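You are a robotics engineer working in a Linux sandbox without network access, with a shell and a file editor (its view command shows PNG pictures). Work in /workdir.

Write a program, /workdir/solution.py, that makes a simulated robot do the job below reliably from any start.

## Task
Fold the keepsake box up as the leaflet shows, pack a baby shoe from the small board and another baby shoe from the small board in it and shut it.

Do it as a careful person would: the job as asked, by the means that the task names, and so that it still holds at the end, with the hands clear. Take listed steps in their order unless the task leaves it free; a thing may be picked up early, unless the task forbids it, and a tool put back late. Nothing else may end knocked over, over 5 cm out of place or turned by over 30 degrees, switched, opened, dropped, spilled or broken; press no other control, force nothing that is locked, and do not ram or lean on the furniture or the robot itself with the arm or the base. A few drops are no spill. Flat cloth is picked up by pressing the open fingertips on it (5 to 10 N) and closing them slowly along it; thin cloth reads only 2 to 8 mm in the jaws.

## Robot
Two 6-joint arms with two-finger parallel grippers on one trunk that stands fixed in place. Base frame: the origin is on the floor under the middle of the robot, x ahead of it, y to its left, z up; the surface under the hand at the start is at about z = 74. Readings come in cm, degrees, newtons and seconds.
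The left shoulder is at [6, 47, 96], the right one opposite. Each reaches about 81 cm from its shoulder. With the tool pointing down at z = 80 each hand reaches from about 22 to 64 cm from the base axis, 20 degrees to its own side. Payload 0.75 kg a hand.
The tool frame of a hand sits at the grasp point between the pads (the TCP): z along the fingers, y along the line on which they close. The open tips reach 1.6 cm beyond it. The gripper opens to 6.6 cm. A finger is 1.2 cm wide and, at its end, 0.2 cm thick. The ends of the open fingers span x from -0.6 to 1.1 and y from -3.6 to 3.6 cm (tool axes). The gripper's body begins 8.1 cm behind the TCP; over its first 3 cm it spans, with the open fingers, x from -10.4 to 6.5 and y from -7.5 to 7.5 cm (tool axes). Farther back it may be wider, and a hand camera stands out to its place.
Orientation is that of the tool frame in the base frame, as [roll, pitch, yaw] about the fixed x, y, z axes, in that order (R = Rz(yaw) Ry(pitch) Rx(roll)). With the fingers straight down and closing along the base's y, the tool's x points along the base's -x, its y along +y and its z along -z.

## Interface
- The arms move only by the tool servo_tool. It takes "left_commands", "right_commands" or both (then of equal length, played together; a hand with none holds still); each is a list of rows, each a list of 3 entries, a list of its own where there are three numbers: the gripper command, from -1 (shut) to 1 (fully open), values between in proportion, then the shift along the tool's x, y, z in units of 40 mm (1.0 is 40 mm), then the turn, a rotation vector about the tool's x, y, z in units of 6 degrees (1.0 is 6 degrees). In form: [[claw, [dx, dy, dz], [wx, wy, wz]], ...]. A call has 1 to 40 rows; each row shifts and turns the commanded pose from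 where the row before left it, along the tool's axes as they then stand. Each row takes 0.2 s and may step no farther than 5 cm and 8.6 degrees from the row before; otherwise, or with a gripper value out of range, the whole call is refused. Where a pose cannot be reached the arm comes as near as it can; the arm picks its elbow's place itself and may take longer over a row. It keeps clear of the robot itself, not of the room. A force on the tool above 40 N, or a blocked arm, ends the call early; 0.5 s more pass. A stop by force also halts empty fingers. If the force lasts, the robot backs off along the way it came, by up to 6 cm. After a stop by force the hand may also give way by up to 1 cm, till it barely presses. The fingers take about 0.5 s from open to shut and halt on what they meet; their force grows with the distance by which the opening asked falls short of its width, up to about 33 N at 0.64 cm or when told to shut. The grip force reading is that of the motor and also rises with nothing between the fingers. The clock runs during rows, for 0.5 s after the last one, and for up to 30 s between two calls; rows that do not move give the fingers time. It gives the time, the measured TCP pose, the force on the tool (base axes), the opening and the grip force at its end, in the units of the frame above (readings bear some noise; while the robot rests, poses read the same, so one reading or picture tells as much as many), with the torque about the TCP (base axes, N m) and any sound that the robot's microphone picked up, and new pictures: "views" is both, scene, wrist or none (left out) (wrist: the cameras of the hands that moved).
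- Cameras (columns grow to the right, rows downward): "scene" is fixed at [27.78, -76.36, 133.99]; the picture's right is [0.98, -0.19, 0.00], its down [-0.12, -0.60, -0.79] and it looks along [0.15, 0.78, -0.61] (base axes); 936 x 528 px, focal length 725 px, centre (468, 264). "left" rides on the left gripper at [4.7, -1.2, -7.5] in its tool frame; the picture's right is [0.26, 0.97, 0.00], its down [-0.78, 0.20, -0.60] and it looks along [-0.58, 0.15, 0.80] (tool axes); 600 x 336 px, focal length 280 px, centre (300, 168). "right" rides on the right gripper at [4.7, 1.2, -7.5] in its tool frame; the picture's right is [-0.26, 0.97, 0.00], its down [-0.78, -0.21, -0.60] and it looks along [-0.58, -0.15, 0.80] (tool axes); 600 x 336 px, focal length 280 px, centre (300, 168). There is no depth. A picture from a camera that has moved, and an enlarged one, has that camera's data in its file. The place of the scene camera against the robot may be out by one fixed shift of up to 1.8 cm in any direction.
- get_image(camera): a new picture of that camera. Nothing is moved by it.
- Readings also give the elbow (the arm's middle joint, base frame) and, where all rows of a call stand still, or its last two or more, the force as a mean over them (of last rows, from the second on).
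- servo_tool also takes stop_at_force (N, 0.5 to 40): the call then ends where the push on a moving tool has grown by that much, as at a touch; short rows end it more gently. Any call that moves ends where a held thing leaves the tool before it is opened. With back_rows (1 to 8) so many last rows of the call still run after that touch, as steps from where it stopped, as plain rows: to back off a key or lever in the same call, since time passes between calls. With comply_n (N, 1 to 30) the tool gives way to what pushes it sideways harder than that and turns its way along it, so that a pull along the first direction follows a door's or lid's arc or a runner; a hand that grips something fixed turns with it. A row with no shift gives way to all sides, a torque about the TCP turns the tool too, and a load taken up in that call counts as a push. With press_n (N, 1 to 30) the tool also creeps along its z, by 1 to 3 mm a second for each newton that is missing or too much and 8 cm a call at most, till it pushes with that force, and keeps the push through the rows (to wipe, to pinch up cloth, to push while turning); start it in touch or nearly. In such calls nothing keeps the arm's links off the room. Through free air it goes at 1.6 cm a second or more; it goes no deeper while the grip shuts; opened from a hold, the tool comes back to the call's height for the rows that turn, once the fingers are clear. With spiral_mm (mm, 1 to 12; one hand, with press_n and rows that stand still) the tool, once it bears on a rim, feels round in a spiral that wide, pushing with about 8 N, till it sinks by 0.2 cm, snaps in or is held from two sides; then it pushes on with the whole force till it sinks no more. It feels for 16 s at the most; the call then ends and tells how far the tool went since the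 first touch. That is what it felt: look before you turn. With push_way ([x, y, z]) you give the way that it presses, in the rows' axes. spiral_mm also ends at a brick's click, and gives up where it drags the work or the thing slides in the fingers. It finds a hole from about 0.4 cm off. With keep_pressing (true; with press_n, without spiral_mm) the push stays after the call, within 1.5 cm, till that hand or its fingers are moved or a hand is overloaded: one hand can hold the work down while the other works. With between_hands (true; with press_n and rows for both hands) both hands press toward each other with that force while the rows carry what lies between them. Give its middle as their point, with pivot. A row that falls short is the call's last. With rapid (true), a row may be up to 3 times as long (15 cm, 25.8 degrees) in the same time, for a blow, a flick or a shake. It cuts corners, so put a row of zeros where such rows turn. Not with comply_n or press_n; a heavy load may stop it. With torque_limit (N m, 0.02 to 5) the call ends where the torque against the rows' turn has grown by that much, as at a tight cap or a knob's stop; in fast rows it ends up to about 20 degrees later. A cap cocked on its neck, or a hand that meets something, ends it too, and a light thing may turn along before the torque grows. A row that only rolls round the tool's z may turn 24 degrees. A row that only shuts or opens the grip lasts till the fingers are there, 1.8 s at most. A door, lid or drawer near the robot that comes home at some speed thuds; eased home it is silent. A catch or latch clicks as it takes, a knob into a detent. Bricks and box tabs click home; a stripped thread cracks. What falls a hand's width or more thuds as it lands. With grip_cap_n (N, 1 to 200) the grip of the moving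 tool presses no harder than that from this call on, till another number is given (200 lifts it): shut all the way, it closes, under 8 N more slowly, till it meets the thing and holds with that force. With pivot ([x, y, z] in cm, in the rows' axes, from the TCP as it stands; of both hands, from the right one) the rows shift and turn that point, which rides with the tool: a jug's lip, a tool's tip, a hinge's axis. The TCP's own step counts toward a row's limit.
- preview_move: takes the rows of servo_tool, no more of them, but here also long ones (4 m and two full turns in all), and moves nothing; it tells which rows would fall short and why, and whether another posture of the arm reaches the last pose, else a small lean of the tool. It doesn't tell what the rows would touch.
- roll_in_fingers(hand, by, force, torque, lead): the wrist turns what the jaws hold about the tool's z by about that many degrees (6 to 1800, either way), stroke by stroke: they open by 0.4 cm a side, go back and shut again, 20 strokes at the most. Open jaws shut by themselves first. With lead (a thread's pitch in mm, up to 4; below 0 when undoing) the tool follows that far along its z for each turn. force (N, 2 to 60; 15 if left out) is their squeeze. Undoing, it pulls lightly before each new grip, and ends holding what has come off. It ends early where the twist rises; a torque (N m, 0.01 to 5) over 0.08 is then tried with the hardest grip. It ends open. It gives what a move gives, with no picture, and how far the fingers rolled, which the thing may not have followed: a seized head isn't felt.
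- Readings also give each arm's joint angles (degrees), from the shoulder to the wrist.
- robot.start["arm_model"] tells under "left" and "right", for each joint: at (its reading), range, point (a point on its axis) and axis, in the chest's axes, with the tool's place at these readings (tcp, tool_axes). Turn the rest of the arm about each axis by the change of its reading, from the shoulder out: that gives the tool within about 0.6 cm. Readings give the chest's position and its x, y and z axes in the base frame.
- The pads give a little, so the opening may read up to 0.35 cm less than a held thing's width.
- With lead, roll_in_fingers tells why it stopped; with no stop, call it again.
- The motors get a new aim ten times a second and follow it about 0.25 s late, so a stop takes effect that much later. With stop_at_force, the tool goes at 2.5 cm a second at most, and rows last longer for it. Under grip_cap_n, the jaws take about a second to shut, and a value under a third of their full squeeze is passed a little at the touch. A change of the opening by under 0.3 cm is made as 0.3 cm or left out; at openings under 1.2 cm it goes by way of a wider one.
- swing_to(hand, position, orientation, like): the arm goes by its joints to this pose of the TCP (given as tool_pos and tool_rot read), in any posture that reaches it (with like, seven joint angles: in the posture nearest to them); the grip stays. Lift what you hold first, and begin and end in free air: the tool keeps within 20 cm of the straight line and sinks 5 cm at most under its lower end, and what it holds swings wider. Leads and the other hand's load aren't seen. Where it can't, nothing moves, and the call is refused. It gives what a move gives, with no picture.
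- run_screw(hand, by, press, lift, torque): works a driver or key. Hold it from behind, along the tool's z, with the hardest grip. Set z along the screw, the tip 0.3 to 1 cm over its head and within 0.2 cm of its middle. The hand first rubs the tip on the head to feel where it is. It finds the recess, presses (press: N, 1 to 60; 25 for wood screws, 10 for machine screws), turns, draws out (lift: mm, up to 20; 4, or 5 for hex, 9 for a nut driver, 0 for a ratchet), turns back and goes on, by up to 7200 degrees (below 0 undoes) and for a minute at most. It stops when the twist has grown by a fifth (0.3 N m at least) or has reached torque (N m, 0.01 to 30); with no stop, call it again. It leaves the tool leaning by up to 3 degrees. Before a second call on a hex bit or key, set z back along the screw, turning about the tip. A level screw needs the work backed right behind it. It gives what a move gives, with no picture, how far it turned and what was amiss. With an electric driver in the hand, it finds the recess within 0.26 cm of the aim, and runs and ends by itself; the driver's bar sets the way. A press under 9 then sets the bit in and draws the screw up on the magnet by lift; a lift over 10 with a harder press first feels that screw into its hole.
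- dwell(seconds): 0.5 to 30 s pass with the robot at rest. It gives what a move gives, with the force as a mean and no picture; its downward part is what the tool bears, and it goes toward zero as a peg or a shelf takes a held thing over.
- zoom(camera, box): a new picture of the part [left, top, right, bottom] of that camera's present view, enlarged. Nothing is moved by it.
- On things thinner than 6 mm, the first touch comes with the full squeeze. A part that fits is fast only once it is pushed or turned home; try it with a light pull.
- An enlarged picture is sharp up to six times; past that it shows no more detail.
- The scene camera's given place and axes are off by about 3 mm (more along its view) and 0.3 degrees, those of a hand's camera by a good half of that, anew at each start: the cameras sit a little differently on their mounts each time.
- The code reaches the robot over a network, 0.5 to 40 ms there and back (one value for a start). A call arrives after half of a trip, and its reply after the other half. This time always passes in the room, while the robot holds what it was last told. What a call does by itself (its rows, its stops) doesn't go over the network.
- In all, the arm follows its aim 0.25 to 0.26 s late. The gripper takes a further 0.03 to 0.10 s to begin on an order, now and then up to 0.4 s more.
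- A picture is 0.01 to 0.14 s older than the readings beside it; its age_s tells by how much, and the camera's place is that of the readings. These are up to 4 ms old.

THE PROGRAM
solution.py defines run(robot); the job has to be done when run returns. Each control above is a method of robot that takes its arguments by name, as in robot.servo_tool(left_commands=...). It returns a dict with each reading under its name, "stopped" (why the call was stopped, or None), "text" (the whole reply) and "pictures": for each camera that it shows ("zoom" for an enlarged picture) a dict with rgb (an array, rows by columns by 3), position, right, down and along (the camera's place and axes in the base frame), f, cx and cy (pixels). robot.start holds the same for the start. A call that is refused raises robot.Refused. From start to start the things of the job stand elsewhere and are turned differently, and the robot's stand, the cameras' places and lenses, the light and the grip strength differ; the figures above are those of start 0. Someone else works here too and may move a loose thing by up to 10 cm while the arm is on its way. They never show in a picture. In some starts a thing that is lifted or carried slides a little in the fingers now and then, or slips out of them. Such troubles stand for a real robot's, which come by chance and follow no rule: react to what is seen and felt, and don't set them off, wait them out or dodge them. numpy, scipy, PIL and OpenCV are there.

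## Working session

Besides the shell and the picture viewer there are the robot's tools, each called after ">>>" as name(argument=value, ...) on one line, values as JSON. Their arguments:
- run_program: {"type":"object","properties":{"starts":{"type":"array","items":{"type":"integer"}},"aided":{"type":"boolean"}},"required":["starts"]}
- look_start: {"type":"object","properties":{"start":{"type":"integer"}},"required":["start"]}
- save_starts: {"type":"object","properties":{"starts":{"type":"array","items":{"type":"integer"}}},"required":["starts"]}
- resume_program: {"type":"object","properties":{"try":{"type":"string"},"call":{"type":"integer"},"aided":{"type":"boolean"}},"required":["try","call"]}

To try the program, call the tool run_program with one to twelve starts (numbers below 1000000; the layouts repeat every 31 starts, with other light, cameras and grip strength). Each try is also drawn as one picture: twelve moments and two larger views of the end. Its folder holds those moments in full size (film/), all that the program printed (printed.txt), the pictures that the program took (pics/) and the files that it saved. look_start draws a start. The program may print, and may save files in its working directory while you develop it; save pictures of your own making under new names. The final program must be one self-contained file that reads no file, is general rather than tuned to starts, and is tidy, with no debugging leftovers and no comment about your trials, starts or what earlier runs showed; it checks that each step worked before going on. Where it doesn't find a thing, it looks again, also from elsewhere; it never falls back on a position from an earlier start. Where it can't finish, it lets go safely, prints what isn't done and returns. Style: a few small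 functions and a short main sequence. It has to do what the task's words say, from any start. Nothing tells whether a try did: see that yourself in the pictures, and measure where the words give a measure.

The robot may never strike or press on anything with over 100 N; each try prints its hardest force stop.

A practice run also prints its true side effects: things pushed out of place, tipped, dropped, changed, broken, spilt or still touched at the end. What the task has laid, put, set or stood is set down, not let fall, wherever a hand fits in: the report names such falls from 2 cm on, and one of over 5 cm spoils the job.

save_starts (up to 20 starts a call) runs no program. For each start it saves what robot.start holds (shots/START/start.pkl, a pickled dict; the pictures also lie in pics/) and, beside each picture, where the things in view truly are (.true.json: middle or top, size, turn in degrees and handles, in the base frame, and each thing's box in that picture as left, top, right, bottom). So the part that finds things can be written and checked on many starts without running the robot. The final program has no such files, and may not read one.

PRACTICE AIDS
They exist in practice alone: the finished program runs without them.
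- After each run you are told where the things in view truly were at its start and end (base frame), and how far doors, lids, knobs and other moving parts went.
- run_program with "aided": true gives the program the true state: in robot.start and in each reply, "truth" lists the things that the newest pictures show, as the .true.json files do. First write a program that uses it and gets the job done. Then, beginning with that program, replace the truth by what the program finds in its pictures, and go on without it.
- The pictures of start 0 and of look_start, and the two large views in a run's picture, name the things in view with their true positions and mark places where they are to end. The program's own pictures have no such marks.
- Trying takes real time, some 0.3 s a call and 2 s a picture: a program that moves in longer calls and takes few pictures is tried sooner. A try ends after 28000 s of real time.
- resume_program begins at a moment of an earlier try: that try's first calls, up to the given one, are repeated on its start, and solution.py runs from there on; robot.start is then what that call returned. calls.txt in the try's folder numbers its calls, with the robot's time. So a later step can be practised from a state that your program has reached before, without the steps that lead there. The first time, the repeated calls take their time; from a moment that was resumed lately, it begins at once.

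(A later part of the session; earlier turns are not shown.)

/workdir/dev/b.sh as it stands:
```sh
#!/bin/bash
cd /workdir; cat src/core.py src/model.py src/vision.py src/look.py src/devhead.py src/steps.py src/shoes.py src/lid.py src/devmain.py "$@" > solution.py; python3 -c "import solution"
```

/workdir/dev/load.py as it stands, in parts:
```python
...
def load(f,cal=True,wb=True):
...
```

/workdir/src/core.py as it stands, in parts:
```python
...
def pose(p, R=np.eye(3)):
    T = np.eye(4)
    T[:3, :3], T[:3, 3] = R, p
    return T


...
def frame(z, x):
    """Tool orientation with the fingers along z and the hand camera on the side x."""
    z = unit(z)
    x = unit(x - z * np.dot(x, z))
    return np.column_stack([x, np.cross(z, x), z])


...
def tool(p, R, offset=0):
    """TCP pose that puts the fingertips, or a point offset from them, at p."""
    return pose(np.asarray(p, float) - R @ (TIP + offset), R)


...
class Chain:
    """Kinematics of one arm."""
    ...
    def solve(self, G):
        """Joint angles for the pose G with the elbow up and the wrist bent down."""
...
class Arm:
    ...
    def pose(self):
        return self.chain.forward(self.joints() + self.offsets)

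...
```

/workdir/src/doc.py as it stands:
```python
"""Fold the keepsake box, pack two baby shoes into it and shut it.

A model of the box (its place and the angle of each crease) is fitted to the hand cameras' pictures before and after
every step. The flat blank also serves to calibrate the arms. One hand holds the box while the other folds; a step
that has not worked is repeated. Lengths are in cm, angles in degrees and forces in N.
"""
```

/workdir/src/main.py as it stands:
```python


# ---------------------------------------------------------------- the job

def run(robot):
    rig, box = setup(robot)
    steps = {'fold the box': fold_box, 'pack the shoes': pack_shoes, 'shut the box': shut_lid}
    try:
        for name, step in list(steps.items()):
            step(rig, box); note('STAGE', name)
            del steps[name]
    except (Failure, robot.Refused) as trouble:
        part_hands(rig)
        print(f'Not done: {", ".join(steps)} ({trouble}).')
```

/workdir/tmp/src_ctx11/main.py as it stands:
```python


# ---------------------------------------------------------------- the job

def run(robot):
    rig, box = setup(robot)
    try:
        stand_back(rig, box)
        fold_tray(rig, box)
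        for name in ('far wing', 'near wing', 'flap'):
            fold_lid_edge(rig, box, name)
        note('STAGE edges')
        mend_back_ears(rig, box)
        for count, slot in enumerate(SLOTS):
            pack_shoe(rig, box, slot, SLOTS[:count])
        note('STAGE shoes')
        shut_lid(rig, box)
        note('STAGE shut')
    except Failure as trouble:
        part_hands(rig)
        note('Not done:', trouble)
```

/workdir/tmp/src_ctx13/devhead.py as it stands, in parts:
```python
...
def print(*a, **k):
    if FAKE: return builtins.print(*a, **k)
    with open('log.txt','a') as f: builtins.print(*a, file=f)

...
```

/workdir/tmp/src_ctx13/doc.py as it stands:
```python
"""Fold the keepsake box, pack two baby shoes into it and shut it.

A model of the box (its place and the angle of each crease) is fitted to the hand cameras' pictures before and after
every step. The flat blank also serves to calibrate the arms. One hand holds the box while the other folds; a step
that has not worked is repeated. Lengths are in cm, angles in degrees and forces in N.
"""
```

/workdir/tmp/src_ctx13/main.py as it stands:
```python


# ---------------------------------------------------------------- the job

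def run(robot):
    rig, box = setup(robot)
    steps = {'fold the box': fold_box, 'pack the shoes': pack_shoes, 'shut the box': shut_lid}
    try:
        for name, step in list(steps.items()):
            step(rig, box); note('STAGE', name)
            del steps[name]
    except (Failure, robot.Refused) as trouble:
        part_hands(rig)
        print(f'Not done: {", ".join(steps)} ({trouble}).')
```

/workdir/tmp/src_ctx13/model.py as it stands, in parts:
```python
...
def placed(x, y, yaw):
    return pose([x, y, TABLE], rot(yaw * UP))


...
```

```bash
cd /workdir; for d in runs/090*; do echo "== $d"; cat $d/printed.txt; grep -E -A3 "EMULATED|TROUBLE|LOST|STOP|SHORT|Not done|thud" $d/log.txt | grep -E "EMULATED|TROUBLE|LOST|STOP|SHORT|Not done|thud|look" | grep -v "left the tool" | cut -c1-170; done
```

```text
== runs/090_start502
#125 EMULATED [34.6 -6.4  1.2]
#130 look approach [163, 35] [34.6 -6.4  1.3] moved [-5.9  1.8 13.3] err [ 0.3 -0.3  0.3]
#130 TROUBLE the box has been moved
#134 look stand_back [201, 241] [34.6 -6.5  1.1] moved [ 0.  -0.1 -0.1] err [ 0.3 -0.4  0.1] near wall:0>0(0)
#138 look approach [182, 98] [34.5 -6.4  1.1] moved [-0.   0.1 -0. ] err [ 0.2 -0.3  0.1]
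#214 EMULATED [ 38.7 -11.2   3.2]
#219 look approach [48, 213] [ 38.6 -11.1   3.2] moved [ 0.6 -6.6  3.2] err [ 0.2 -0.2  0.2]
#219 TROUBLE the box has been moved
#223 look stand_back [178, 241] [ 38.7 -11.2   3.2] moved [ 0.  -0.1 -0. ] err [ 0.3 -0.3  0.2] near back ear:-27>-27(-26)
#227 look approach [179, 24] [ 38.6 -11.2   3.1] moved [-0.1  0.  -0.1] err [ 0.2 -0.3  0.1]
#339 EMULATED [ 36.3 -18.1 -12.5]
#344 look approach [143, 43] [ 36.2 -18.2 -12.4] moved [  1.2  -9.7 -12.4] err [ 0.1 -0.5 -0.4]
#344 TROUBLE the box has been moved
#348 look stand_back [182, 176] [ 36.3 -18.1 -12.5] moved [ 0.1  0.1 -0.1] err [ 0.2 -0.4 -0.5] front:0>0(0) top:0>0(0)
#352 look approach [183, 59] [ 36.2 -18.1 -12.5] moved [-0.1  0.  -0. ] err [ 0.1 -0.4 -0.5]
#460 EMULATED [40.4  1.9  7.8]
#465 look approach [8, 171] [40.2  2.   7.9] moved [ 7.2 -5.   7.9] err [ 0.3 -0.3 -0.1]
#465 TROUBLE the box has been moved
#469 look stand_back [154, 204] [40.4  1.8  7.8] moved [ 0.2 -0.2 -0.1] err [ 0.5 -0.5 -0.2] far wing:0>0(0)
#473 look approach [58, 221] [40.2  2.   7.9] moved [-0.2  0.1  0.1] err [ 0.3 -0.3 -0.1]
#617 EMULATED [39.9  3.1 -0.4]
#622 look approach [25, 174] [39.5  3.3 -0.1] moved [ 7.5 -3.2 -8.1] err [ 0.  -0.2 -0.1]
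#622 TROUBLE the box has been moved
#626 look stand_back [162, 264] [40.   3.1 -0.3] moved [ 0.5 -0.3 -0.2] err [ 0.5 -0.4 -0.3] flap:0>0(0)
#630 look approach [74, 230] [39.8  3.3 -0.2] moved [-0.2  0.2  0.1] err [ 0.3 -0.2 -0.2]
#703 EMULATED [38.5 -1.  19.5]
#724 TROUBLE the left hand cannot reach [40. -4. 83.]
#728 look stand_back [198, 221] [38.6 -1.  19.4] moved [ 0.3 -0.2 -0.6] err [ 0.6 -0.3 -0.6]
#823 EMULATED [40.4 -4.1  4.1]
#828 look approach [35, 222] [40.3 -3.9  4.4] moved [5.3 1.1 4.4] err [ 0.3 -0.1 -0.6]
#828 TROUBLE the box has been moved
#832 look stand_back [141, 238] [40.5 -4.1  4.2] moved [ 0.2 -0.2 -0.3] err [ 0.5 -0.3 -0.8] back:0>0(-0) lid:0>0(0)
#836 look approach [145, 59] [40.2 -4.3  4. ] moved [-0.2 -0.2 -0.1] err [ 0.2 -0.5 -1. ]
== runs/090_start509
#173 EMULATED [ 38.2 -13.    2.4]
#178 look approach [144, 31] [ 38.2 -12.8   2.4] moved [-2.3 -4.6 14.4] err [0.2 0.4 0.4]
#178 TROUBLE the box has been moved
#182 look stand_back [205, 195] [ 38.2 -13.    2.4] moved [ 0.  -0.2  0. ] err [0.2 0.2 0.4] near wall:0>0(0)
#186 look approach [175, 55] [ 38.2 -12.9   2.5] moved [-0.   0.1  0. ] err [0.2 0.3 0.5]
#261 EMULATED [ 33.7 -10.3   7.6]
#266 look approach [50, 190] [ 33.6 -10.1   7.7] moved [-4.4 -5.6  7.7] err [0.2 0.3 0.7]
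#266 TROUBLE the box has been moved
#270 look stand_back [171, 238] [ 33.7 -10.3   7.7] moved [ 0.1 -0.2  0. ] err [0.3 0.1 0.7] near back ear:-19>-20(-19)
#274 look approach [172, 81] [ 33.7 -10.2   7.7] moved [-0.  0.  0.] err [0.3 0.2 0.7]
#374 EMULATED [ 37.7 -14.4 -12.2]
#379 look approach [158, 21] [ 37.7 -14.3 -12. ] moved [  2.7  -5.8 -12. ] err [0.2 0.3 1. ]
#379 TROUBLE the box has been moved
#383 look stand_back [156, 173] [ 37.7 -14.3 -12.1] moved [-0.  -0.  -0.2] err [0.2 0.3 0.9] front:0>0(0) top:0>2(1)
#387 look approach [168, 62] [ 37.7 -14.3 -12.1] moved [0.  0.  0.1] err [0.2 0.3 0.9]
#495 EMULATED [41.3  2.  -7.3]
#500 look approach [21, 116] [41.1  2.1 -7.2] moved [ 8.1 -4.9 -7.2] err [0.  0.3 0.8]
#500 TROUBLE the box has been moved
#504 look stand_back [175, 221] [41.2  2.  -7.4] moved [ 0.1 -0.1 -0.1] err [0.1 0.2 0.6] far wing:0>0(0)
#508 look approach [27, 215] [41.2  2.2 -7.4] moved [-0.1  0.2 -0.1] err [0.1 0.4 0.6]
#595 EMULATED [35.   0.1 31.5]
#600 look approach [45, 193] [34.8  0.2 31.7] moved [ 2.3 -5.2 10.7] err [0.1 0.3 0.7]
#600 TROUBLE the box has been moved
#604 look stand_back [159, 210] [35.   0.  31.7] moved [ 0.2 -0.2  0. ] err [0.3 0.1 0.7] near wing:0>-1(0)
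#608 look approach [75, 231] [34.9  0.2 31.7] moved [-0.1  0.2 -0.1] err [0.2 0.3 0.7]
#684 EMULATED [33.8  0.7  5.9]
#689 look approach [40, 174] [34.   1.1  5.1] moved [ 2.  -5.4 -2.9] err [ 0.4  0.6 -0.9]
#689 TROUBLE the box has been moved
#693 look stand_back [151, 247] [33.8  0.7  5.9] moved [-0.1 -0.4  0.8] err [ 0.2  0.2 -0.1] flap:0>0(0)
#697 look approach [64, 255] [33.7  0.8  5.8] moved [-0.1  0.1 -0.1] err [ 0.1  0.3 -0.2]
#769 EMULATED [36.2 -3.9 13.8]
#790 TROUBLE the left hand cannot reach [37. -7. 84.]
#794 look stand_back [178, 248] [36.3 -3.9 13.8] moved [-0.  -0.   0.1] err [0.3 0.3 0.8]
SHORT 795 left hand out of reach, approached as far as the arm can: row 17 (row 17: the arm is stretched; short by 1.4 cm and 6.0 degrees)
#846 TROUBLE the shoe is not in the jaws
#850 look stand_back [160, 244] [33.1  4.8  6.1] moved [ 0.  -0.   0.2] err [0.1 0.3 0.1]
#905 EMULATED [ 40.4  -9.1 -13.5]
#910 look approach [50, 257] [ 40.3  -9.2 -13.5] moved [  5.3  -4.2 -13.5] err [0.1 0.3 0.5]
#910 TROUBLE the box has been moved
#914 look stand_back [163, 234] [ 40.4  -9.2 -13.5] moved [ 0. -0. -0.] err [0.2 0.3 0.5] back:0>0(0) lid:0>0(-0)
#918 look approach [149, 61] [ 40.4  -9.3 -13.7] moved [-0.  -0.1 -0.2] err [0.2 0.2 0.3]
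```

```bash
cd /workdir; awk -F'[# ]' '($2>=769 && $2<=890) || $1=="SHORT"|| $1=="STOP"' runs/090_start509/log.txt | cut -c1-230; cat dev/shoecheck.py
```

```text
#769 look stand_back [157, 235] [36.2 -3.9 13.8] moved [0.4 0.1 0.3] err [0.2 0.3 0.8]
#769 EMULATED [36.2 -3.9 13.8]
#773 shoes [45.2 25.3] 11 | [31.8 22.9] 6 | true [(32.0, 22.4, 76.2, 8.0, 0), (45.8, 24.8, 76.2, 13.0, 0)]
#776 shoes [45.1 25.2] 10 | [31.6 22.7] 5 | true [(32.0, 22.4, 76.2, 8.0, 0), (45.8, 24.8, 76.2, 13.0, 0)]
#779 shoes [44.8 25.1] 11 | [31.6 22.7] 5 | true [(32.0, 22.4, 76.2, 8.0, 0), (45.8, 24.8, 76.2, 13.0, 0)]
#781 floor [ 0.7 17.5  0.4] F[-0.1 -1.1  8.6] w5.53  [36.0, -4.2, 13.0]
#782 around [ 0.5 17.4  0.9] F[-0.3  1.1 -1.5] w5.5  [36.0, -4.2, 13.0]
#783 grip [ 0.6 17.1  1.1] F[-0.5  0.5 -1. ] w3.7  [36.0, -4.2, 13.0]
#783 [ 0.3 -0.6  0.2] 20.9
#784 carried [ 0.4 17.5  8.2] F[ 0.4  0.3 -1.1] w3.7  [36.0, -4.2, 13.0]
#784 [-0.  -0.2 -0.1] [(31.8, 22.1, 83.3, 5.0, 0), (45.8, 24.7, 76.2, 13.0, 0)]
#785 carried [ 0.3 -3.4  8. ] F[-1.4  3.3  0.4] w3.7  [36.0, -4.2, 13.0]
#785 [ 0.3  0.2 -0.2] [(33.8, 1.2, 83.2, 5.0, 1), (45.8, 24.7, 76.2, 13.0, 0)]
#787 look put_shoe [174] [36.3 -3.9 13.7] moved [ 3.3 -8.9  7.7] err [0.3 0.3 0.7]
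#789 open [ 1.5 26.4  0.9] F[ 0.3 -0.6  0.5] w5.0  [36.0, -4.2, 13.0]
#790 TROUBLE the left hand cannot reach [37. -7. 84.]
#794 look stand_back [178, 248] [36.3 -3.9 13.8] moved [-0.  -0.   0.1] err [0.3 0.3 0.8]
SHORT 795 left hand out of reach, approached as far as the arm can: row 17 (row 17: the arm is stretched; short by 1.4 cm and 6.0 degrees)
#797 shoes [28.9 21. ] 9 | true [(31.7, 21.7, 76.2, 4.0, 0), (45.8, 24.7, 76.2, 13.0, 0)]
#797 shoes [28.9 21. ] 9 | true [(31.7, 21.7, 76.2, 4.0, 0), (45.8, 24.7, 76.2, 13.0, 0)]
#797 filled set()
#797 carry left 8.15 48.19 [36.3 -3.9 13.8] [33.  5.  6.]
#801 look approach [64, 255] [36.1 -3.8 13.8] moved [-0.1  0.1  0.1] err [0.1 0.4 0.8]
#808 look stand_back [139, 232] [33.   4.9  5.8] moved [ 0.  -0.1 -0.2] err [ 0.1  0.3 -0.2]
#811 shoes [45. 25.] 10 | [31.4 22. ] 2 | true [(31.7, 21.7, 76.2, 4.0, 0), (45.8, 24.7, 76.2, 13.0, 0)]
#814 shoes [44.7 25. ] 11 | [31.4 22.1] 2 | true [(31.7, 21.7, 76.2, 4.0, 0), (45.8, 24.7, 76.2, 13.0, 0)]
#816 floor [ 0.  17.1  0.4] F[0.3 0.9 7.8] w5.47  [32.9, 4.6, 6.0]
#817 around [ 0.2 16.8  1.1] F[-0.1  0.6 -2.1] w5.5  [32.9, 4.6, 6.0]
#818 grip [ 0.3 16.7  1.2] F[ 1.5 -1.7 -0.7] w3.7  [32.9, 4.6, 6.0]
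#818 [ 0.3 -0.4  0.3] 20.7
#819 carried [ 0.1 16.9  8.5] F[-0.6  0.2 -1.9] w3.7  [32.9, 4.6, 6.0]
#819 [ 0.  -0.3  0.1] [(31.7, 21.3, 83.5, 3.0, 0), (45.8, 24.7, 76.2, 13.0, 0)]
#820 carried [ 0.1 -3.4  7.6] F[-2.7  4.1 -0.6] w3.7  [32.9, 4.6, 6.0]
#820 [ 0.1  0.2 -0.7] [(33.6, 1.0, 82.7, 7.0, 1), (45.8, 24.7, 76.2, 13.0, 0)]
#822 look put_shoe [206] [33.3  5.3  5.4] moved [ 0.3  0.4 -0.4] err [ 0.4  0.7 -0.6]
#823 carried [ 0.  -3.7  7.4] F[ 2.4 -5.4 -0.4] w3.7  [32.9, 4.6, 6.0]
#823 [ 0.  -0.1 -0.6] [(33.8, 1.2, 82.5, 7.0, 1), (45.8, 24.7, 76.2, 13.0, 0)]
#824 carried [ 0.1 -3.6  1.5] F[0.6 0.1 1.4] w3.7  [32.9, 4.6, 6.0]
#824 [ 0.1 -0.  -0.4] [(33.9, 1.2, 76.6, 7.0, 1), (45.8, 24.7, 76.2, 13.0, 0)]
#825 carried [ 0.2 -3.7  1. ] F[-2.5  2.3 10.4] w3.7  [33.0, 4.5, 6.0]
#825 [ 0.2 -0.1  0.3] [(33.9, 1.1, 76.1, 7.0, 0), (45.8, 24.7, 76.2, 13.0, 0)]
#826 open [ 0.1 -3.7  1. ] F[0.9 0.2 0.1] w5.0  [33.0, 4.5, 6.0]
#831 look stand_back [157, 261] [33.1  4.8  5.9] moved [-0.2 -0.5  0.5] err [ 0.1  0.3 -0.1]
#834 shoes [47.2 24.1] 34 | [33.6  1.4] 5 | true [(33.9, 1.1, 76.1, 7.0, 0), (45.8, 24.7, 76.2, 13.0, 0)]
#834 shoes [47.2 24.1] 34 | true [(33.9, 1.1, 76.1, 7.0, 0), (45.8, 24.7, 76.2, 13.0, 0)]
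#834 filled {-3.6}
#837 shoes [45.5 25. ] 9 | true [(33.9, 1.1, 76.1, 7.0, 0), (45.8, 24.7, 76.2, 13.0, 0)]
#840 shoes [45.5 25. ] 11 | true [(33.9, 1.1, 76.1, 7.0, 0), (45.8, 24.7, 76.2, 13.0, 0)]
#842 floor [14.4 18.8  0.4] F[ 1.2 -0.3 11.3] w5.5  [33.0, 4.5, 6.0]
#843 around [14.6 18.7  1.2] F[ 1.  -0.7 -1.1] w5.5  [33.0, 4.5, 6.0]
#844 grip [14.7 18.8  1.2] F[ 1.3 -1.9 -0.6] w3.73  [33.0, 4.5, 6.0]
#844 [ 0.3 -0.1  0.3] 21.0
STOP 845 stopped in row 5 (left hand): the held thing left the tool; the commanded pose is now the measured one
#846 TROUBLE the shoe is not in the jaws
#850 look stand_back [160, 244] [33.1  4.8  6.1] moved [ 0.  -0.   0.2] err [0.1 0.3 0.1]
#853 shoes [47.  24.1] 32 | true [(33.9, 1.1, 76.1, 7.0, 0), (46.4, 24.7, 76.2, 18.0, 0)]
#853 shoes [47.  24.1] 32 | [33.7  1.4] 5 | true [(33.9, 1.1, 76.1, 7.0, 0), (46.4, 24.7, 76.2, 18.0, 0)]
#853 shoes [47.  24.1] 32 | true [(33.9, 1.1, 76.1, 7.0, 0), (46.4, 24.7, 76.2, 18.0, 0)]
#853 filled {-3.6}
#856 shoes [46.1 25. ] 15 | true [(33.9, 1.1, 76.1, 7.0, 0), (46.4, 24.7, 76.2, 18.0, 0)]
#859 shoes [46.1 25.1] 15 | true [(33.9, 1.1, 76.1, 7.0, 0), (46.4, 24.7, 76.2, 18.0, 0)]
#861 floor [15.  18.9  0.4] F[0.8 0.  5.5] w5.47  [33.0, 4.5, 6.0]
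#862 around [15.1 18.9  1.1] F[-0.1  0.4 -1.8] w5.47  [33.0, 4.5, 6.0]
#863 grip [15.3 18.8  1.3] F[-1.  -0.3  0.8] w3.75  [33.0, 4.5, 6.0]
#863 [ 0.2 -0.1  0.4] 20.8
#864 carried [15.  18.9  8.4] F[ 0.  -0.4 -2.5] w3.75  [33.0, 4.5, 6.0]
#864 [-0.1  0.1  0.1] [(33.9, 1.1, 76.1, 7.0, 0), (46.1, 24.6, 83.4, 17.0, 0)]
#865 carried [0.4 2.2 8.2] F[-1.7  2.7 -1.2] w3.75  [33.0, 4.5, 6.0]
#865 [ 0.3  0.2 -0.1] [(33.9, 1.1, 76.1, 7.0, 0), (33.2, 6.5, 83.1, 8.0, 1)]
#867 look put_shoe [224] [33.4  5.2  5.6] moved [ 0.3  0.4 -0.5] err [ 0.4  0.7 -0.4]
#868 carried [0.5 2.1 7.9] F[ 0.8 -1.3  0.7] w3.75  [33.0, 4.5, 6.0]
#868 [ 0.5  0.1 -0.1] [(33.9, 1.1, 76.1, 7.0, 0), (33.7, 6.8, 82.9, 7.0, 0)]
#869 carried [0.5 2.1 2. ] F[-0.9 -1.   0.8] w3.75  [33.0, 4.5, 6.0]
#869 [0.5 0.2 0. ] [(33.9, 1.1, 76.1, 7.0, 0), (33.7, 6.9, 77.0, 7.0, 0)]
#870 carried [0.5 2.2 1.1] F[-2.4  3.1  9.1] w3.75  [33.0, 4.4, 6.0]
#870 [0.5 0.3 0.4] [(34.0, 1.1, 76.1, 7.0, 0), (33.7, 6.9, 76.1, 7.0, 0)]
#871 open [0.6 2.1 1.1] F[ 0.6 -1.9 -0.1] w5.05  [33.0, 4.4, 6.0]
#876 look stand_back [147, 244] [33.1  4.8  5.9] moved [-0.3 -0.4  0.3] err [ 0.1  0.4 -0.1]
#879 shoes [33.3  7.2] 5 | true [(34.0, 1.1, 76.1, 7.0, 0), (33.7, 6.9, 76.1, 7.0, 0)]
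#879 shoes [33.7  1.5] 5 | true [(34.0, 1.1, 76.1, 7.0, 0), (33.7, 6.9, 76.1, 7.0, 0)]
#879 shoes true [(34.0, 1.1, 76.1, 7.0, 0), (33.7, 6.9, 76.1, 7.0, 0)]
#879 filled {2.0, -3.6}
#879 STAGE pack the shoes
#883 look stand_back [152, 270] [33.1  4.8  5.9] moved [0. 0. 0.] err [ 0.1  0.4 -0.1]
#883 EMULATE (1446, None) [35, -5, 0] [  5.2  -4.2 -13.4]
#883 carry right 8.15 54.5 [33.1  4.8  5.9] [36.7 -2.2 -3.7]
#887 look approach [146, 57] [33.   4.6  5.9] moved [-0.1 -0.2  0. ] err [ 0.   0.2 -0.1]
# last picture from above the open box of each try -> tmp/a.png
import sys,glob,json,cv2,numpy as np
ims=[]
for d in sorted(glob.glob(f'/workdir/runs/{sys.argv[1]}*')):
    best=None
    for f in sorted(glob.glob(d+'/pics/*_left.json')):
        j=json.load(open(f)); p=np.array(j['position']); a=np.array(j['along'])
        if a[0]>.4 and abs(a[1])<.35 and p[0]<27 and -3<p[1]<12 and 95<p[2]<102: best=f
    im=cv2.resize(cv2.imread(best[:-4]+'png'),(400,224)) if best else np.zeros((224,400,3),np.uint8)
    cv2.putText(im,d.split('/')[-1]+' '+(best or '').split('/')[-1][:3],(4,14),0,.5,(0,255,255)); ims.append(im)
while len(ims)%4: ims.append(ims[0]*0)
cv2.imwrite('/workdir/tmp/a.png',np.vstack([np.hstack(ims[i:i+4]) for i in range(0,len(ims),4)]))
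```

```bash
cd /workdir; dev/b.sh src/main.py; python3 - <<'E'
import pickle, numpy as np, solution as S, glob
for f in sorted(glob.glob('shots/*/start.pkl'))[:40:10]:
    st=pickle.load(open(f,'rb')); ch=S.Chain(st,'left'); out=[]
    for a in range(0,360,30):
        p=np.array([33+10*np.cos(np.radians(a)),5+10*np.sin(np.radians(a)),6])
        G=S.placed(*p)@S.tool([0,-1.5,2],S.frame(-S.UP,-S.X))@S.pose([3+14/3,0,-14])
        out.append(round(ch.solve(G)[1],2))
    print(f,out)
E
```

```text
shots/0/start.pkl [np.float64(0.0), np.float64(0.0), np.float64(0.0), np.float64(0.0), np.float64(0.0), np.float64(0.0), np.float64(0.0), np.float64(0.0), np.float64(0.0), np.float64(0.0), np.float64(0.0), np.float64(0.0)]
shots/18/start.pkl [np.float64(0.0), np.float64(0.0), np.float64(0.0), np.float64(0.0), np.float64(0.0), np.float64(0.0), np.float64(0.0), np.float64(0.0), np.float64(0.0), np.float64(0.0), np.float64(0.0), np.float64(0.0)]
shots/27/start.pkl [np.float64(0.0), np.float64(0.0), np.float64(0.0), np.float64(0.0), np.float64(0.0), np.float64(0.0), np.float64(0.0), np.float64(0.0), np.float64(0.0), np.float64(0.0), np.float64(0.0), np.float64(0.0)]
shots/503/start.pkl [np.float64(0.0), np.float64(0.0), np.float64(0.0), np.float64(0.0), np.float64(0.0), np.float64(0.0), np.float64(0.0), np.float64(0.0), np.float64(0.0), np.float64(0.0), np.float64(0.0), np.float64(0.0)]
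```

```bash
cd /workdir; python3 dev/final.py; python3 -c "import solution"; cp solution.py tmp/final_091.py; md5sum solution.py; diff tmp/final_080.py solution.py
```

```text
undefined set() unused {None, '_', '__init__'} 1438 lines
301e82992665f35fce9bdaf3c0709958  solution.py
140a141
>         self.gains = np.ones(3)     # of the camera's red, green and blue
362a364,366
> CARD_COLOUR = np.array([.476, 1, 1.024])     # red, green and blue of the card in neutral light
> 
> 
369a374,375
>         self.rgb = cv2.GaussianBlur(picture['rgb'].astype(np.float32), (0, 0), .7)
>         self.sort(arm.gains if arm else 1)
373c379,382
<         red, green, blue = cv2.split(cv2.GaussianBlur(picture['rgb'].astype(np.float32), (0, 0), .7))
---
> 
>     def sort(self, gains):
>         """Tell the card, the table and the shoes apart."""
>         red, green, blue = cv2.split(self.rgb * np.float32(gains))
539a549,557
> def balance(arm, views):
>     """Take the colour cast out of a hand's camera, by the card in its pictures."""
>     card = np.vstack([view.rgb[view.card] for view in views])
>     if len(card) > 20000:
>         arm.gains = CARD_COLOUR / np.median(card / card[:, 1:2], 0)
>     for view in views:
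>         view.sort(arm.gains)
> 
> 
608a627,628
>         for arm in rig.arms:
>             balance(arm, [view for view in views if view.arm is arm])
681c701
<     """Drop the moves that are queued, and open the jaws of the hands that are at work."""
---
>     """Drop the moves that are queued; the hands that are at work ease off and open."""
687c707
<                 arm.stay(width=max(arm.width, 3), rows=3).go()
---
>                 arm.shift(UP, width=max(arm.width, 3), rows=4).go()
717c737
<     arm.to(pose(1.5 * UP) @ G, step=2).to(pose(.1 * UP) @ G, step=.5)
---
>     arm.to(pose(1.5 * UP) @ G, load=0, step=2).to(pose(.1 * UP) @ G, step=.5)
883,885c903,908
<     G = tip.at(0, 4, 0, 11, -1)
<     press(hover(arm, G, OPEN), G, 1.5).go()
<     tip.drop = tip.corner(arm.pose())[2] - TABLE
---
>     hover(arm, tip.at(0, 4, 0, 11, -1), OPEN)
>     for _ in range(3):      # land afresh if the table is higher than expected
>         press(arm, tip.at(0, 4, 0, 11, -1), 1.5).go()
>         expected, tip.drop = tip.drop, tip.corner(arm.pose())[2] - TABLE
>         if tip.drop < expected + .3:
>             break
```

>>> run_program(starts=[112,113,114,115,116,117,118,119,120,121,122,123])

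```text
start 112: the program ran to its end; ended at 1291 s after 738 calls; force stops 0; side effects: none; picture: runs/091_start112/film.png
truly, at the start (base frame, cm): keepsake box middle [48.5, -1.7, 74.1], turned -174.0 degrees; baby shoe middle [53.6, 32.6, 76.2], turned -80.0 degrees; keepsake box inside top [48.5, -1.9, 74.3], turned -174.0 degrees; baby shoe middle [39.7, 31.0, 76.2], turned -85.0 degrees; keepsake box right side middle [37.6, -2.9, 74.1], turned to -0.0 degrees (shut 90.0, open 0.0); keepsake box right back ear middle [38.8, -13.6, 74.1], turned to 0.0 degrees (shut 90.0, open 0.0); keepsake box right front ear middle [36.5, 7.8, 74.1], turned to -0.0 degrees (shut 90.0, open 0.0); keepsake box back wall middle [49.7, -12.5, 74.1], turned to -0.0 degrees (shut 90.0, open 0.0); keepsake box front wall middle [47.3, 9.2, 74.1], turned to -0.0 degrees (shut 90.0, open 0.0); keepsake box wall top middle [46.9, 12.3, 74.1], turned to -0.0 degrees (shut 90.0, open 0.0); keepsake box right lid wing middle [41.1, -24.3, 74.1], turned to 0.0 degrees (shut 90.0, open 0.0); keepsake box inner wall middle [46.6, 15.3, 74.1], turned to -0.0 degrees (shut 90.0, open 0.0); keepsake box left side middle [59.3, -0.5, 74.1], turned to -0.0 degrees (shut 90.0, open 0.0); keepsake box lid middle [50.8, -22.9, 74.1], turned to 0.0 degrees (shut 90.0, open 0.0); small board middle [46.6, 31.8, 74.2], turned -83.0 degrees; keepsake box left back ear middle [60.5, -11.2, 74.1], turned to 0.0 degrees (shut 90.0, open 0.0)
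truly, at the end (base frame, cm): keepsake box wall top middle [35.6, 3.8, 79.7], turned to 83.6 degrees (shut 90.0, open 0.0); keepsake box front wall middle [35.6, 4.1, 76.9], turned to 89.5 degrees (shut 90.0, open 0.0); keepsake box inner wall middle [35.6, 3.4, 77.0], turned to 95.6 degrees (shut 90.0, open 0.0); small board middle [46.6, 31.5, 74.2], turned -83.0 degrees; keepsake box lid middle [35.5, -4.8, 79.4], turned to 94.1 degrees (shut 90.0, open 0.0); keepsake box right side middle [27.4, -4.0, 76.9], turned to 89.8 degrees (shut 90.0, open 0.0); keepsake box right lid wing middle [27.8, -4.4, 77.2], turned to 90.4 degrees (shut 90.0, open 0.0); keepsake box back wall middle [35.5, -12.3, 76.9], turned to 87.8 degrees (shut 90.0, open 0.0); keepsake box left side middle [43.7, -4.1, 76.9], turned to 89.7 degrees (shut 90.0, open 0.0); red network plug middle [46.3, -59.6, 75.8], turned 0.0 degrees
truly, parts that move: keepsake box right side turns from 90 (shut) to 0 (open) degrees: -0 at the start, -0 to 155.2 on the way, 89.8 at the end; keepsake box right back ear turns from 90 (shut) to 0 (open) degrees: 0 at the start, -58.7 to 153.3 on the way, 89.5 at the end; keepsake box right front ear turns from 90 (shut) to 0 (open) degrees: -0 at the start, -58.7 to 153.1 on the way, 89.6 at the end; keepsake box back wall turns from 90 (shut) to 0 (open) degrees: -0 at the start, -0.9 to 90.5 on the way, 87.8 at the end; keepsake box front wall turns from 90 (shut) to 0 (open) degrees: -0 at the start, -3.2 to 90.5 on the way, 89.5 at the end; keepsake box wall top turns from 90 (shut) to 0 (open) degrees: -0 at the start, -0 to 98.2 on the way, 83.6 at the end; keepsake box right lid wing turns from 90 (shut) to 0 (open) degrees: 0 at the start, 0 to 159.4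 on the way, 90.4 at the end; keepsake box inner wall turns from 90 (shut) to 0 (open) degrees: -0 at the start, -0 to 109.7 on the way, 95.6 at the end

start 113: the program ran to its end; ended at 1287 s after 742 calls; force stops 0; side effects: none; picture: runs/091_start113/film.png
truly, at the start (base frame, cm): keepsake box middle [41.3, -2.0, 74.1], turned 161.0 degrees; baby shoe middle [31.8, 32.0, 76.2], turned -104.0 degrees; keepsake box inside top [41.2, -2.2, 74.3], turned 161.0 degrees; baby shoe middle [45.5, 29.2, 76.2], turned -99.0 degrees; keepsake box right side middle [30.9, 1.4, 74.1], turned to -0.0 degrees (shut 90.0, open 0.0); keepsake box right back ear middle [27.5, -8.8, 74.1], turned to 0.0 degrees (shut 90.0, open 0.0); keepsake box back wall middle [37.8, -12.4, 74.1], turned to -0.0 degrees (shut 90.0, open 0.0); keepsake box right front ear middle [34.4, 11.6, 74.1], turned to -0.0 degrees (shut 90.0, open 0.0); keepsake box front wall middle [44.8, 8.3, 74.1], turned to -0.0 degrees (shut 90.0, open 0.0); keepsake box left side middle [51.6, -5.5, 74.1], turned to -0.0 degrees (shut 90.0, open 0.0); keepsake box wall top middle [45.7, 11.3, 74.1], turned to -0.0 degrees (shut 90.0, open 0.0); small board middle [38.7, 30.7, 74.2], turned -102.0 degrees; keepsake box left back ear middle [48.2, -15.7, 74.1], turned to 0.0 degrees (shut 90.0, open 0.0); keepsake box lid middle [34.5, -22.3, 74.1], turned to 0.0 degrees (shut 90.0, open 0.0); keepsake box right lid wing middle [25.1, -19.4, 74.1], turned to 0.0 degrees (shut 90.0, open 0.0); keepsake box inner wall middle [46.7, 14.1, 74.1], turned to -0.0 degrees (shut 90.0, open 0.0)
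truly, at the end (base frame, cm): keepsake box wall top middle [35.9, 2.9, 79.7], turned to 81.5 degrees (shut 90.0, open 0.0); keepsake box front wall middle [36.0, 3.3, 76.9], turned to 89.6 degrees (shut 90.0, open 0.0); keepsake box inner wall middle [35.9, 2.6, 77.0], turned to 97.8 degrees (shut 90.0, open 0.0); keepsake box lid flap middle [35.9, 2.1, 76.8], turned to 85.8 degrees (shut 90.0, open 0.0); small board middle [38.5, 30.6, 74.2], turned -102.0 degrees; keepsake box lid middle [35.8, -5.6, 79.4], turned to 94.0 degrees (shut 90.0, open 0.0); keepsake box right side middle [27.7, -4.8, 76.9], turned to 89.6 degrees (shut 90.0, open 0.0); keepsake box right lid wing middle [28.1, -5.2, 77.3], turned to 89.8 degrees (shut 90.0, open 0.0); keepsake box back wall middle [35.7, -13.2, 76.9], turned to 87.9 degrees (shut 90.0, open 0.0); red network plug middle [41.3, -59.6, 75.8], turned 0.0 degrees; keepsake box left side middle [44.0, -5.0, 76.9], turned to 89.8 degrees (shut 90.0, open 0.0); black power plug middle [36.5, -64.3, 75.8], turned 0.0 degrees; keepsake box leaflet middle [70.5, 10.6, 87.3], turned -82.0 degrees
truly, parts that move: keepsake box right side turns from 90 (shut) to 0 (open) degrees: -0 at the start, -0 to 149 on the way, 89.6 at the end; keepsake box right back ear turns from 90 (shut) to 0 (open) degrees: 0 at the start, -35.9 to 153.4 on the way, 89.5 at the end; keepsake box back wall turns from 90 (shut) to 0 (open) degrees: -0 at the start, -0.8 to 90.5 on the way, 87.9 at the end; keepsake box right front ear turns from 90 (shut) to 0 (open) degrees: -0 at the start, -35.9 to 153.8 on the way, 89.6 at the end; keepsake box front wall turns from 90 (shut) to 0 (open) degrees: -0 at the start, -2.6 to 90.5 on the way, 89.6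 at the end; keepsake box left side turns from 90 (shut) to 0 (open) degrees: -0 at the start, -0 to 154.7 on the way, 89.8 at the end; keepsake box wall top turns from 90 (shut) to 0 (open) degrees: -0 at the start, -0 to 98.3 on the way, 81.5 at the end; keepsake box left back ear turns from 90 (shut) to 0 (open) degrees: 0 at the start, -57.1 to 154.1 on the way, 89.5 at the end

start 114: the program ran to its end; ended at 1589 s after 909 calls; force stops 0; side effects: none; picture: runs/091_start114/film.png
truly, at the start (base frame, cm): keepsake box middle [46.2, -3.4, 74.1], turned -158.0 degrees; baby shoe middle [53.7, 28.5, 76.2], turned -75.0 degrees; keepsake box inside top [46.2, -3.5, 74.3], turned -158.0 degrees; baby shoe middle [40.0, 25.4, 76.2], turned -80.0 degrees; small board middle [46.9, 27.0, 74.2], turned -78.0 degrees; keepsake box right side middle [36.0, -7.4, 74.1], turned to -0.0 degrees (shut 90.0, open 0.0); keepsake box right front ear middle [32.1, 2.6, 74.1], turned to -0.0 degrees (shut 90.0, open 0.0); keepsake box inner wall middle [39.9, 12.5, 74.1], turned to -0.0 degrees (shut 90.0, open 0.0); keepsake box right back ear middle [40.0, -17.4, 74.1], turned to 0.0 degrees (shut 90.0, open 0.0); keepsake box front wall middle [42.2, 6.8, 74.1], turned to -0.0 degrees (shut 90.0, open 0.0); keepsake box left front ear middle [52.4, 10.6, 74.1], turned to -0.0 degrees (shut 90.0, open 0.0); keepsake box wall top middle [41.0, 9.7, 74.1], turned to -0.0 degrees (shut 90.0, open 0.0); keepsake box back wall middle [50.2, -13.5, 74.1], turned to -0.0 degrees (shut 90.0, open 0.0); keepsake box left side middle [56.3, 0.6, 74.1], turned to -0.0 degrees (shut 90.0, open 0.0); keepsake box right lid wing middle [45.0, -27.1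, 74.1], turned to 0.0 degrees (shut 90.0, open 0.0); keepsake box left back ear middle [60.3, -9.4, 74.1], turned to 0.0 degrees (shut 90.0, open 0.0)
truly, at the end (base frame, cm): keepsake box wall top middle [35.4, 3.8, 79.7], turned to 81.7 degrees (shut 90.0, open 0.0); keepsake box front wall middle [35.4, 4.1, 76.9], turned to 89.5 degrees (shut 90.0, open 0.0); keepsake box inner wall middle [35.4, 3.4, 77.0], turned to 97.5 degrees (shut 90.0, open 0.0); keepsake box lid flap middle [35.4, 2.9, 76.9], turned to 86.2 degrees (shut 90.0, open 0.0); small board middle [46.9, 26.8, 74.2], turned -78.0 degrees; keepsake box lid middle [35.3, -4.8, 79.4], turned to 93.7 degrees (shut 90.0, open 0.0); keepsake box right side middle [27.1, -4.0, 76.9], turned to 89.6 degrees (shut 90.0, open 0.0); keepsake box right lid wing middle [27.7, -4.4, 77.3], turned to 91.2 degrees (shut 90.0, open 0.0); keepsake box back wall middle [35.2, -12.3, 76.9], turned to 87.8 degrees (shut 90.0, open 0.0); keepsake box left side middle [43.5, -4.2, 76.9], turned to 89.5 degrees (shut 90.0, open 0.0); red network plug middle [46.3, -64.6, 75.8], turned 0.0 degrees
truly, parts that move: keepsake box right side turns from 90 (shut) to 0 (open) degrees: -0 at the start, -0 to 153.7 on the way, 89.6 at the end; keepsake box right front ear turns from 90 (shut) to 0 (open) degrees: -0 at the start, -52.8 to 153.2 on the way, 89.6 at the end; keepsake box inner wall turns from 90 (shut) to 0 (open) degrees: -0 at the start, -0.4 to 108.7 on the way, 97.5 at the end; keepsake box right back ear turns from 90 (shut) to 0 (open) degrees: 0 at the start, -52.7 to 153.2 on the way, 89.5 at the end; keepsake box front wall turns from 90 (shut) to 0 (open) degrees: -0 at the start, -1.8 to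 90.5 on the way, 89.5 at the end; keepsake box left front ear turns from 90 (shut) to 0 (open) degrees: -0 at the start, -30.9 to 151.8 on the way, 89.6 at the end; keepsake box wall top turns from 90 (shut) to 0 (open) degrees: -0 at the start, -0.5 to 98.1 on the way, 81.7 at the end; keepsake box back wall turns from 90 (shut) to 0 (open) degrees: -0 at the start, -0.8 to 90.4 on the way, 87.8 at the end

start 115: the program ran to its end; ended at 1290 s after 727 calls; force stops 0; side effects: none; picture: runs/091_start115/film.png
truly, at the start (base frame, cm): keepsake box middle [44.9, 0.4, 74.1], turned 171.0 degrees; baby shoe middle [43.8, 26.4, 76.2], turned 77.0 degrees; keepsake box inside top [44.9, 0.2, 74.3], turned 171.0 degrees; baby shoe middle [57.3, 22.4, 76.2], turned 72.0 degrees; small board middle [50.5, 24.3, 74.2], turned 74.0 degrees; keepsake box inner wall middle [47.6, 17.2, 74.1], turned to 0.0 degrees (shut 90.0, open 0.0); keepsake box right front ear middle [35.8, 12.7, 74.1], turned to -0.0 degrees (shut 90.0, open 0.0); keepsake box wall top middle [47.1, 14.2, 74.1], turned to -0.0 degrees (shut 90.0, open 0.0); keepsake box right back ear middle [32.4, -8.5, 74.1], turned to 0.0 degrees (shut 90.0, open 0.0); keepsake box front wall middle [46.6, 11.2, 74.1], turned to -0.0 degrees (shut 90.0, open 0.0); keepsake box right side middle [34.1, 2.1, 74.1], turned to -0.0 degrees (shut 90.0, open 0.0); keepsake box back wall middle [43.2, -10.4, 74.1], turned to -0.0 degrees (shut 90.0, open 0.0); keepsake box right lid wing middle [31.8, -19.5, 74.1], turned to 0.0 degrees (shut 90.0, open 0.0); keepsake box lid middle [41.5, -20.7, 74.1], turned to 0.0 degrees (shut 90.0, open 0.0); keepsake box left front ear middle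 [57.4, 9.3, 74.1], turned to -0.0 degrees (shut 90.0, open 0.0); keepsake box left back ear middle [54.0, -12.0, 74.1], turned to 0.0 degrees (shut 90.0, open 0.0)
truly, at the end (base frame, cm): keepsake box wall top middle [35.0, 2.7, 79.7], turned to 81.7 degrees (shut 90.0, open 0.0); keepsake box front wall middle [35.0, 3.0, 76.9], turned to 89.5 degrees (shut 90.0, open 0.0); keepsake box inner wall middle [35.0, 2.3, 77.0], turned to 97.4 degrees (shut 90.0, open 0.0); small board middle [50.5, 24.3, 74.2], turned 74.0 degrees; keepsake box lid middle [35.1, -5.9, 79.4], turned to 94.0 degrees (shut 90.0, open 0.0); keepsake box right side middle [26.9, -5.2, 76.9], turned to 89.6 degrees (shut 90.0, open 0.0); keepsake box right lid wing middle [27.4, -5.7, 77.3], turned to 91.2 degrees (shut 90.0, open 0.0); keepsake box back wall middle [35.2, -13.4, 76.9], turned to 87.8 degrees (shut 90.0, open 0.0); keepsake box left side middle [43.3, -5.0, 76.9], turned to 89.7 degrees (shut 90.0, open 0.0)
truly, parts that move: keepsake box inner wall turns from 90 (shut) to 0 (open) degrees: 0 at the start, 0 to 106.6 on the way, 97.4 at the end; keepsake box right front ear turns from 90 (shut) to 0 (open) degrees: -0 at the start, -42.7 to 153.6 on the way, 89.6 at the end; keepsake box wall top turns from 90 (shut) to 0 (open) degrees: -0 at the start, -0 to 98 on the way, 81.7 at the end; keepsake box right back ear turns from 90 (shut) to 0 (open) degrees: 0 at the start, -42.7 to 154.2 on the way, 89.8 at the end; keepsake box front wall turns from 90 (shut) to 0 (open) degrees: -0 at the start, -3.7 to 90.5 on the way, 89.5 at the end; keepsake box right side turns from 90 (shut) to 0 (open) degrees: -0 at the start, -0 to 150.1 on the way, 89.6 at the end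; keepsake box back wall turns from 90 (shut) to 0 (open) degrees: -0 at the start, -0.8 to 90.5 on the way, 87.8 at the end; keepsake box right lid wing turns from 90 (shut) to 0 (open) degrees: 0 at the start, 0 to 159.5 on the way, 91.2 at the end

start 116: the program ran to its end; ended at 1320 s after 758 calls; force stops 0; side effects: none; picture: runs/091_start116/film.png
truly, at the start (base frame, cm): keepsake box middle [41.4, -10.0, 74.1], turned -162.0 degrees; baby shoe middle [35.7, 25.1, 76.2], turned 121.0 degrees; keepsake box inside top [41.4, -10.2, 74.3], turned -162.0 degrees; baby shoe middle [48.0, 31.7, 76.2], turned 116.0 degrees; keepsake box right side middle [31.0, -13.4, 74.1], turned to -0.0 degrees (shut 90.0, open 0.0); keepsake box right front ear middle [27.7, -3.1, 74.1], turned to -0.0 degrees (shut 90.0, open 0.0); keepsake box front wall middle [38.0, 0.4, 74.1], turned to -0.0 degrees (shut 90.0, open 0.0); keepsake box wall top middle [37.1, 3.3, 74.1], turned to -0.0 degrees (shut 90.0, open 0.0); small board middle [41.9, 28.3, 74.2], turned 118.0 degrees; keepsake box inner wall middle [36.1, 6.2, 74.1], turned to -0.0 degrees (shut 90.0, open 0.0); keepsake box right back ear middle [34.3, -23.6, 74.1], turned to 0.0 degrees (shut 90.0, open 0.0); keepsake box back wall middle [44.7, -20.4, 74.1], turned to -0.0 degrees (shut 90.0, open 0.0); keepsake box left side middle [51.8, -6.7, 74.1], turned to -0.0 degrees (shut 90.0, open 0.0); keepsake box left front ear middle [48.4, 3.5, 74.1], turned to -0.0 degrees (shut 90.0, open 0.0); keepsake box left back ear middle [55.0, -16.9, 74.1], turned to 0.0 degrees (shut 90.0, open 0.0); keepsake box right lid wing middle [38.6, -33.7, 74.1], turned to 0.0 degrees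 (shut 90.0, open 0.0)
truly, at the end (base frame, cm): keepsake box wall top middle [35.3, 3.1, 79.7], turned to 82.1 degrees (shut 90.0, open 0.0); keepsake box front wall middle [35.3, 3.4, 76.9], turned to 89.5 degrees (shut 90.0, open 0.0); keepsake box inner wall middle [35.2, 2.7, 77.0], turned to 97.1 degrees (shut 90.0, open 0.0); small board middle [41.9, 28.2, 74.2], turned 118.0 degrees; keepsake box lid middle [35.1, -5.5, 79.4], turned to 94.1 degrees (shut 90.0, open 0.0); keepsake box right side middle [27.0, -4.7, 76.9], turned to 90.0 degrees (shut 90.0, open 0.0); keepsake box right lid wing middle [27.4, -5.1, 77.3], turned to 90.3 degrees (shut 90.0, open 0.0); keepsake box back wall middle [35.0, -13.0, 76.9], turned to 87.9 degrees (shut 90.0, open 0.0); keepsake box left side middle [43.3, -4.9, 76.9], turned to 89.6 degrees (shut 90.0, open 0.0); red network plug middle [41.3, -64.6, 75.8], turned 0.0 degrees; black power plug middle [36.5, -69.3, 75.8], turned 0.0 degrees
truly, parts that move: keepsake box right side turns from 90 (shut) to 0 (open) degrees: -0 at the start, -0 to 156.7 on the way, 90 at the end; keepsake box right front ear turns from 90 (shut) to 0 (open) degrees: -0 at the start, -63.3 to 154 on the way, 89.6 at the end; keepsake box front wall turns from 90 (shut) to 0 (open) degrees: -0 at the start, -4.3 to 90.5 on the way, 89.5 at the end; keepsake box wall top turns from 90 (shut) to 0 (open) degrees: -0 at the start, -0 to 98.2 on the way, 82.1 at the end; keepsake box inner wall turns from 90 (shut) to 0 (open) degrees: -0 at the start, -0 to 105.5 on the way, 97.1 at the end; keepsake box right back ear turns from 90 (shut) to 0 (open) degrees: 0 at the start, -63.2 to 153.8 on the way, 89.5 at the end; keepsake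 box back wall turns from 90 (shut) to 0 (open) degrees: -0 at the start, -0.5 to 90.5 on the way, 87.9 at the end; keepsake box left side turns from 90 (shut) to 0 (open) degrees: -0 at the start, -0 to 155.3 on the way, 89.6 at the end

start 117: the program ran to its end; ended at 1286 s after 720 calls; force stops 0; side effects: none; picture: runs/091_start117/film.png
truly, at the start (base frame, cm): keepsake box middle [32.7, 0.9, 74.1], turned 171.0 degrees; baby shoe middle [38.1, 32.6, 76.2], turned 80.0 degrees; keepsake box inside top [32.7, 0.7, 74.3], turned 171.0 degrees; baby shoe middle [51.7, 29.5, 76.2], turned 75.0 degrees; small board middle [44.9, 31.0, 74.2], turned 77.0 degrees; keepsake box back wall middle [31.1, -9.9, 74.1], turned to -0.0 degrees (shut 90.0, open 0.0); keepsake box left side middle [43.5, -0.7, 74.1], turned to -0.0 degrees (shut 90.0, open 0.0); keepsake box left back ear middle [41.9, -11.4, 74.1], turned to 0.0 degrees (shut 90.0, open 0.0); keepsake box right side middle [21.9, 2.5, 74.1], turned to -0.0 degrees (shut 90.0, open 0.0); keepsake box front wall middle [34.4, 11.7, 74.1], turned to -0.0 degrees (shut 90.0, open 0.0); keepsake box inner wall middle [35.3, 17.8, 74.1], turned to -0.0 degrees (shut 90.0, open 0.0); keepsake box left front ear middle [45.1, 9.9, 74.1], turned to -0.0 degrees (shut 90.0, open 0.0); keepsake box lid middle [29.6, -20.2, 74.1], turned to 0.0 degrees (shut 90.0, open 0.0); keepsake box wall top middle [34.8, 14.8, 74.1], turned to -0.0 degrees (shut 90.0, open 0.0); keepsake box left lid wing middle [39.2, -22.0, 74.1], turned to 0.0 degrees (shut 90.0, open 0.0); keepsake box right front ear middle [23.5, 13.2, 74.1], turned to -0.0 degrees (shut 90.0, open 0.0)
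truly, at the end (base frame, cm): keepsake box wall top middle [35.3, 3.1, 79.7], turned to 81.3 degrees (shut 90.0, open 0.0); keepsake box front wall middle [35.3, 3.4, 76.9], turned to 89.6 degrees (shut 90.0, open 0.0); keepsake box inner wall middle [35.3, 2.7, 77.0], turned to 97.9 degrees (shut 90.0, open 0.0); small board middle [44.8, 31.1, 74.2], turned 77.0 degrees; keepsake box lid middle [35.1, -5.5, 79.4], turned to 93.9 degrees (shut 90.0, open 0.0); red network plug middle [36.3, -59.6, 75.8], turned 0.0 degrees; keepsake box right side middle [26.9, -4.6, 76.9], turned to 89.6 degrees (shut 90.0, open 0.0); keepsake box right lid wing middle [27.5, -5.0, 77.3], turned to 91.3 degrees (shut 90.0, open 0.0); keepsake box back wall middle [34.9, -13.0, 76.9], turned to 87.9 degrees (shut 90.0, open 0.0); black power plug middle [31.5, -64.3, 75.8], turned 0.0 degrees; keepsake box left side middle [43.3, -5.0, 76.9], turned to 89.6 degrees (shut 90.0, open 0.0); keepsake box leaflet middle [67.3, 0.4, 87.3], turned -92.0 degrees
truly, parts that move: keepsake box back wall turns from 90 (shut) to 0 (open) degrees: -0 at the start, -0.6 to 90.5 on the way, 87.9 at the end; keepsake box left side turns from 90 (shut) to 0 (open) degrees: -0 at the start, -0 to 152 on the way, 89.6 at the end; keepsake box left back ear turns from 90 (shut) to 0 (open) degrees: 0 at the start, -50.6 to 152.1 on the way, 89.5 at the end; keepsake box right side turns from 90 (shut) to 0 (open) degrees: -0 at the start, -0 to 150.7 on the way, 89.6 at the end; keepsake box front wall turns from 90 (shut) to 0 (open) degrees: -0 at the start, -3 to 90.5 on the way, 89.6 at the end; keepsake box inner wall turns from 90 (shut) to 0 (open) degrees: -0 at the start, -0 to 109.3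 on the way, 97.9 at the end; keepsake box left front ear turns from 90 (shut) to 0 (open) degrees: -0 at the start, -50.6 to 152.9 on the way, 89.6 at the end; keepsake box lid turns from 90 (shut) to 0 (open) degrees: 0 at the start, -0.2 to 93.9 on the way, 93.9 at the end

start 118: the program ran to its end; ended at 1364 s after 782 calls; force stops 0; side effects: none; picture: runs/091_start118/film.png
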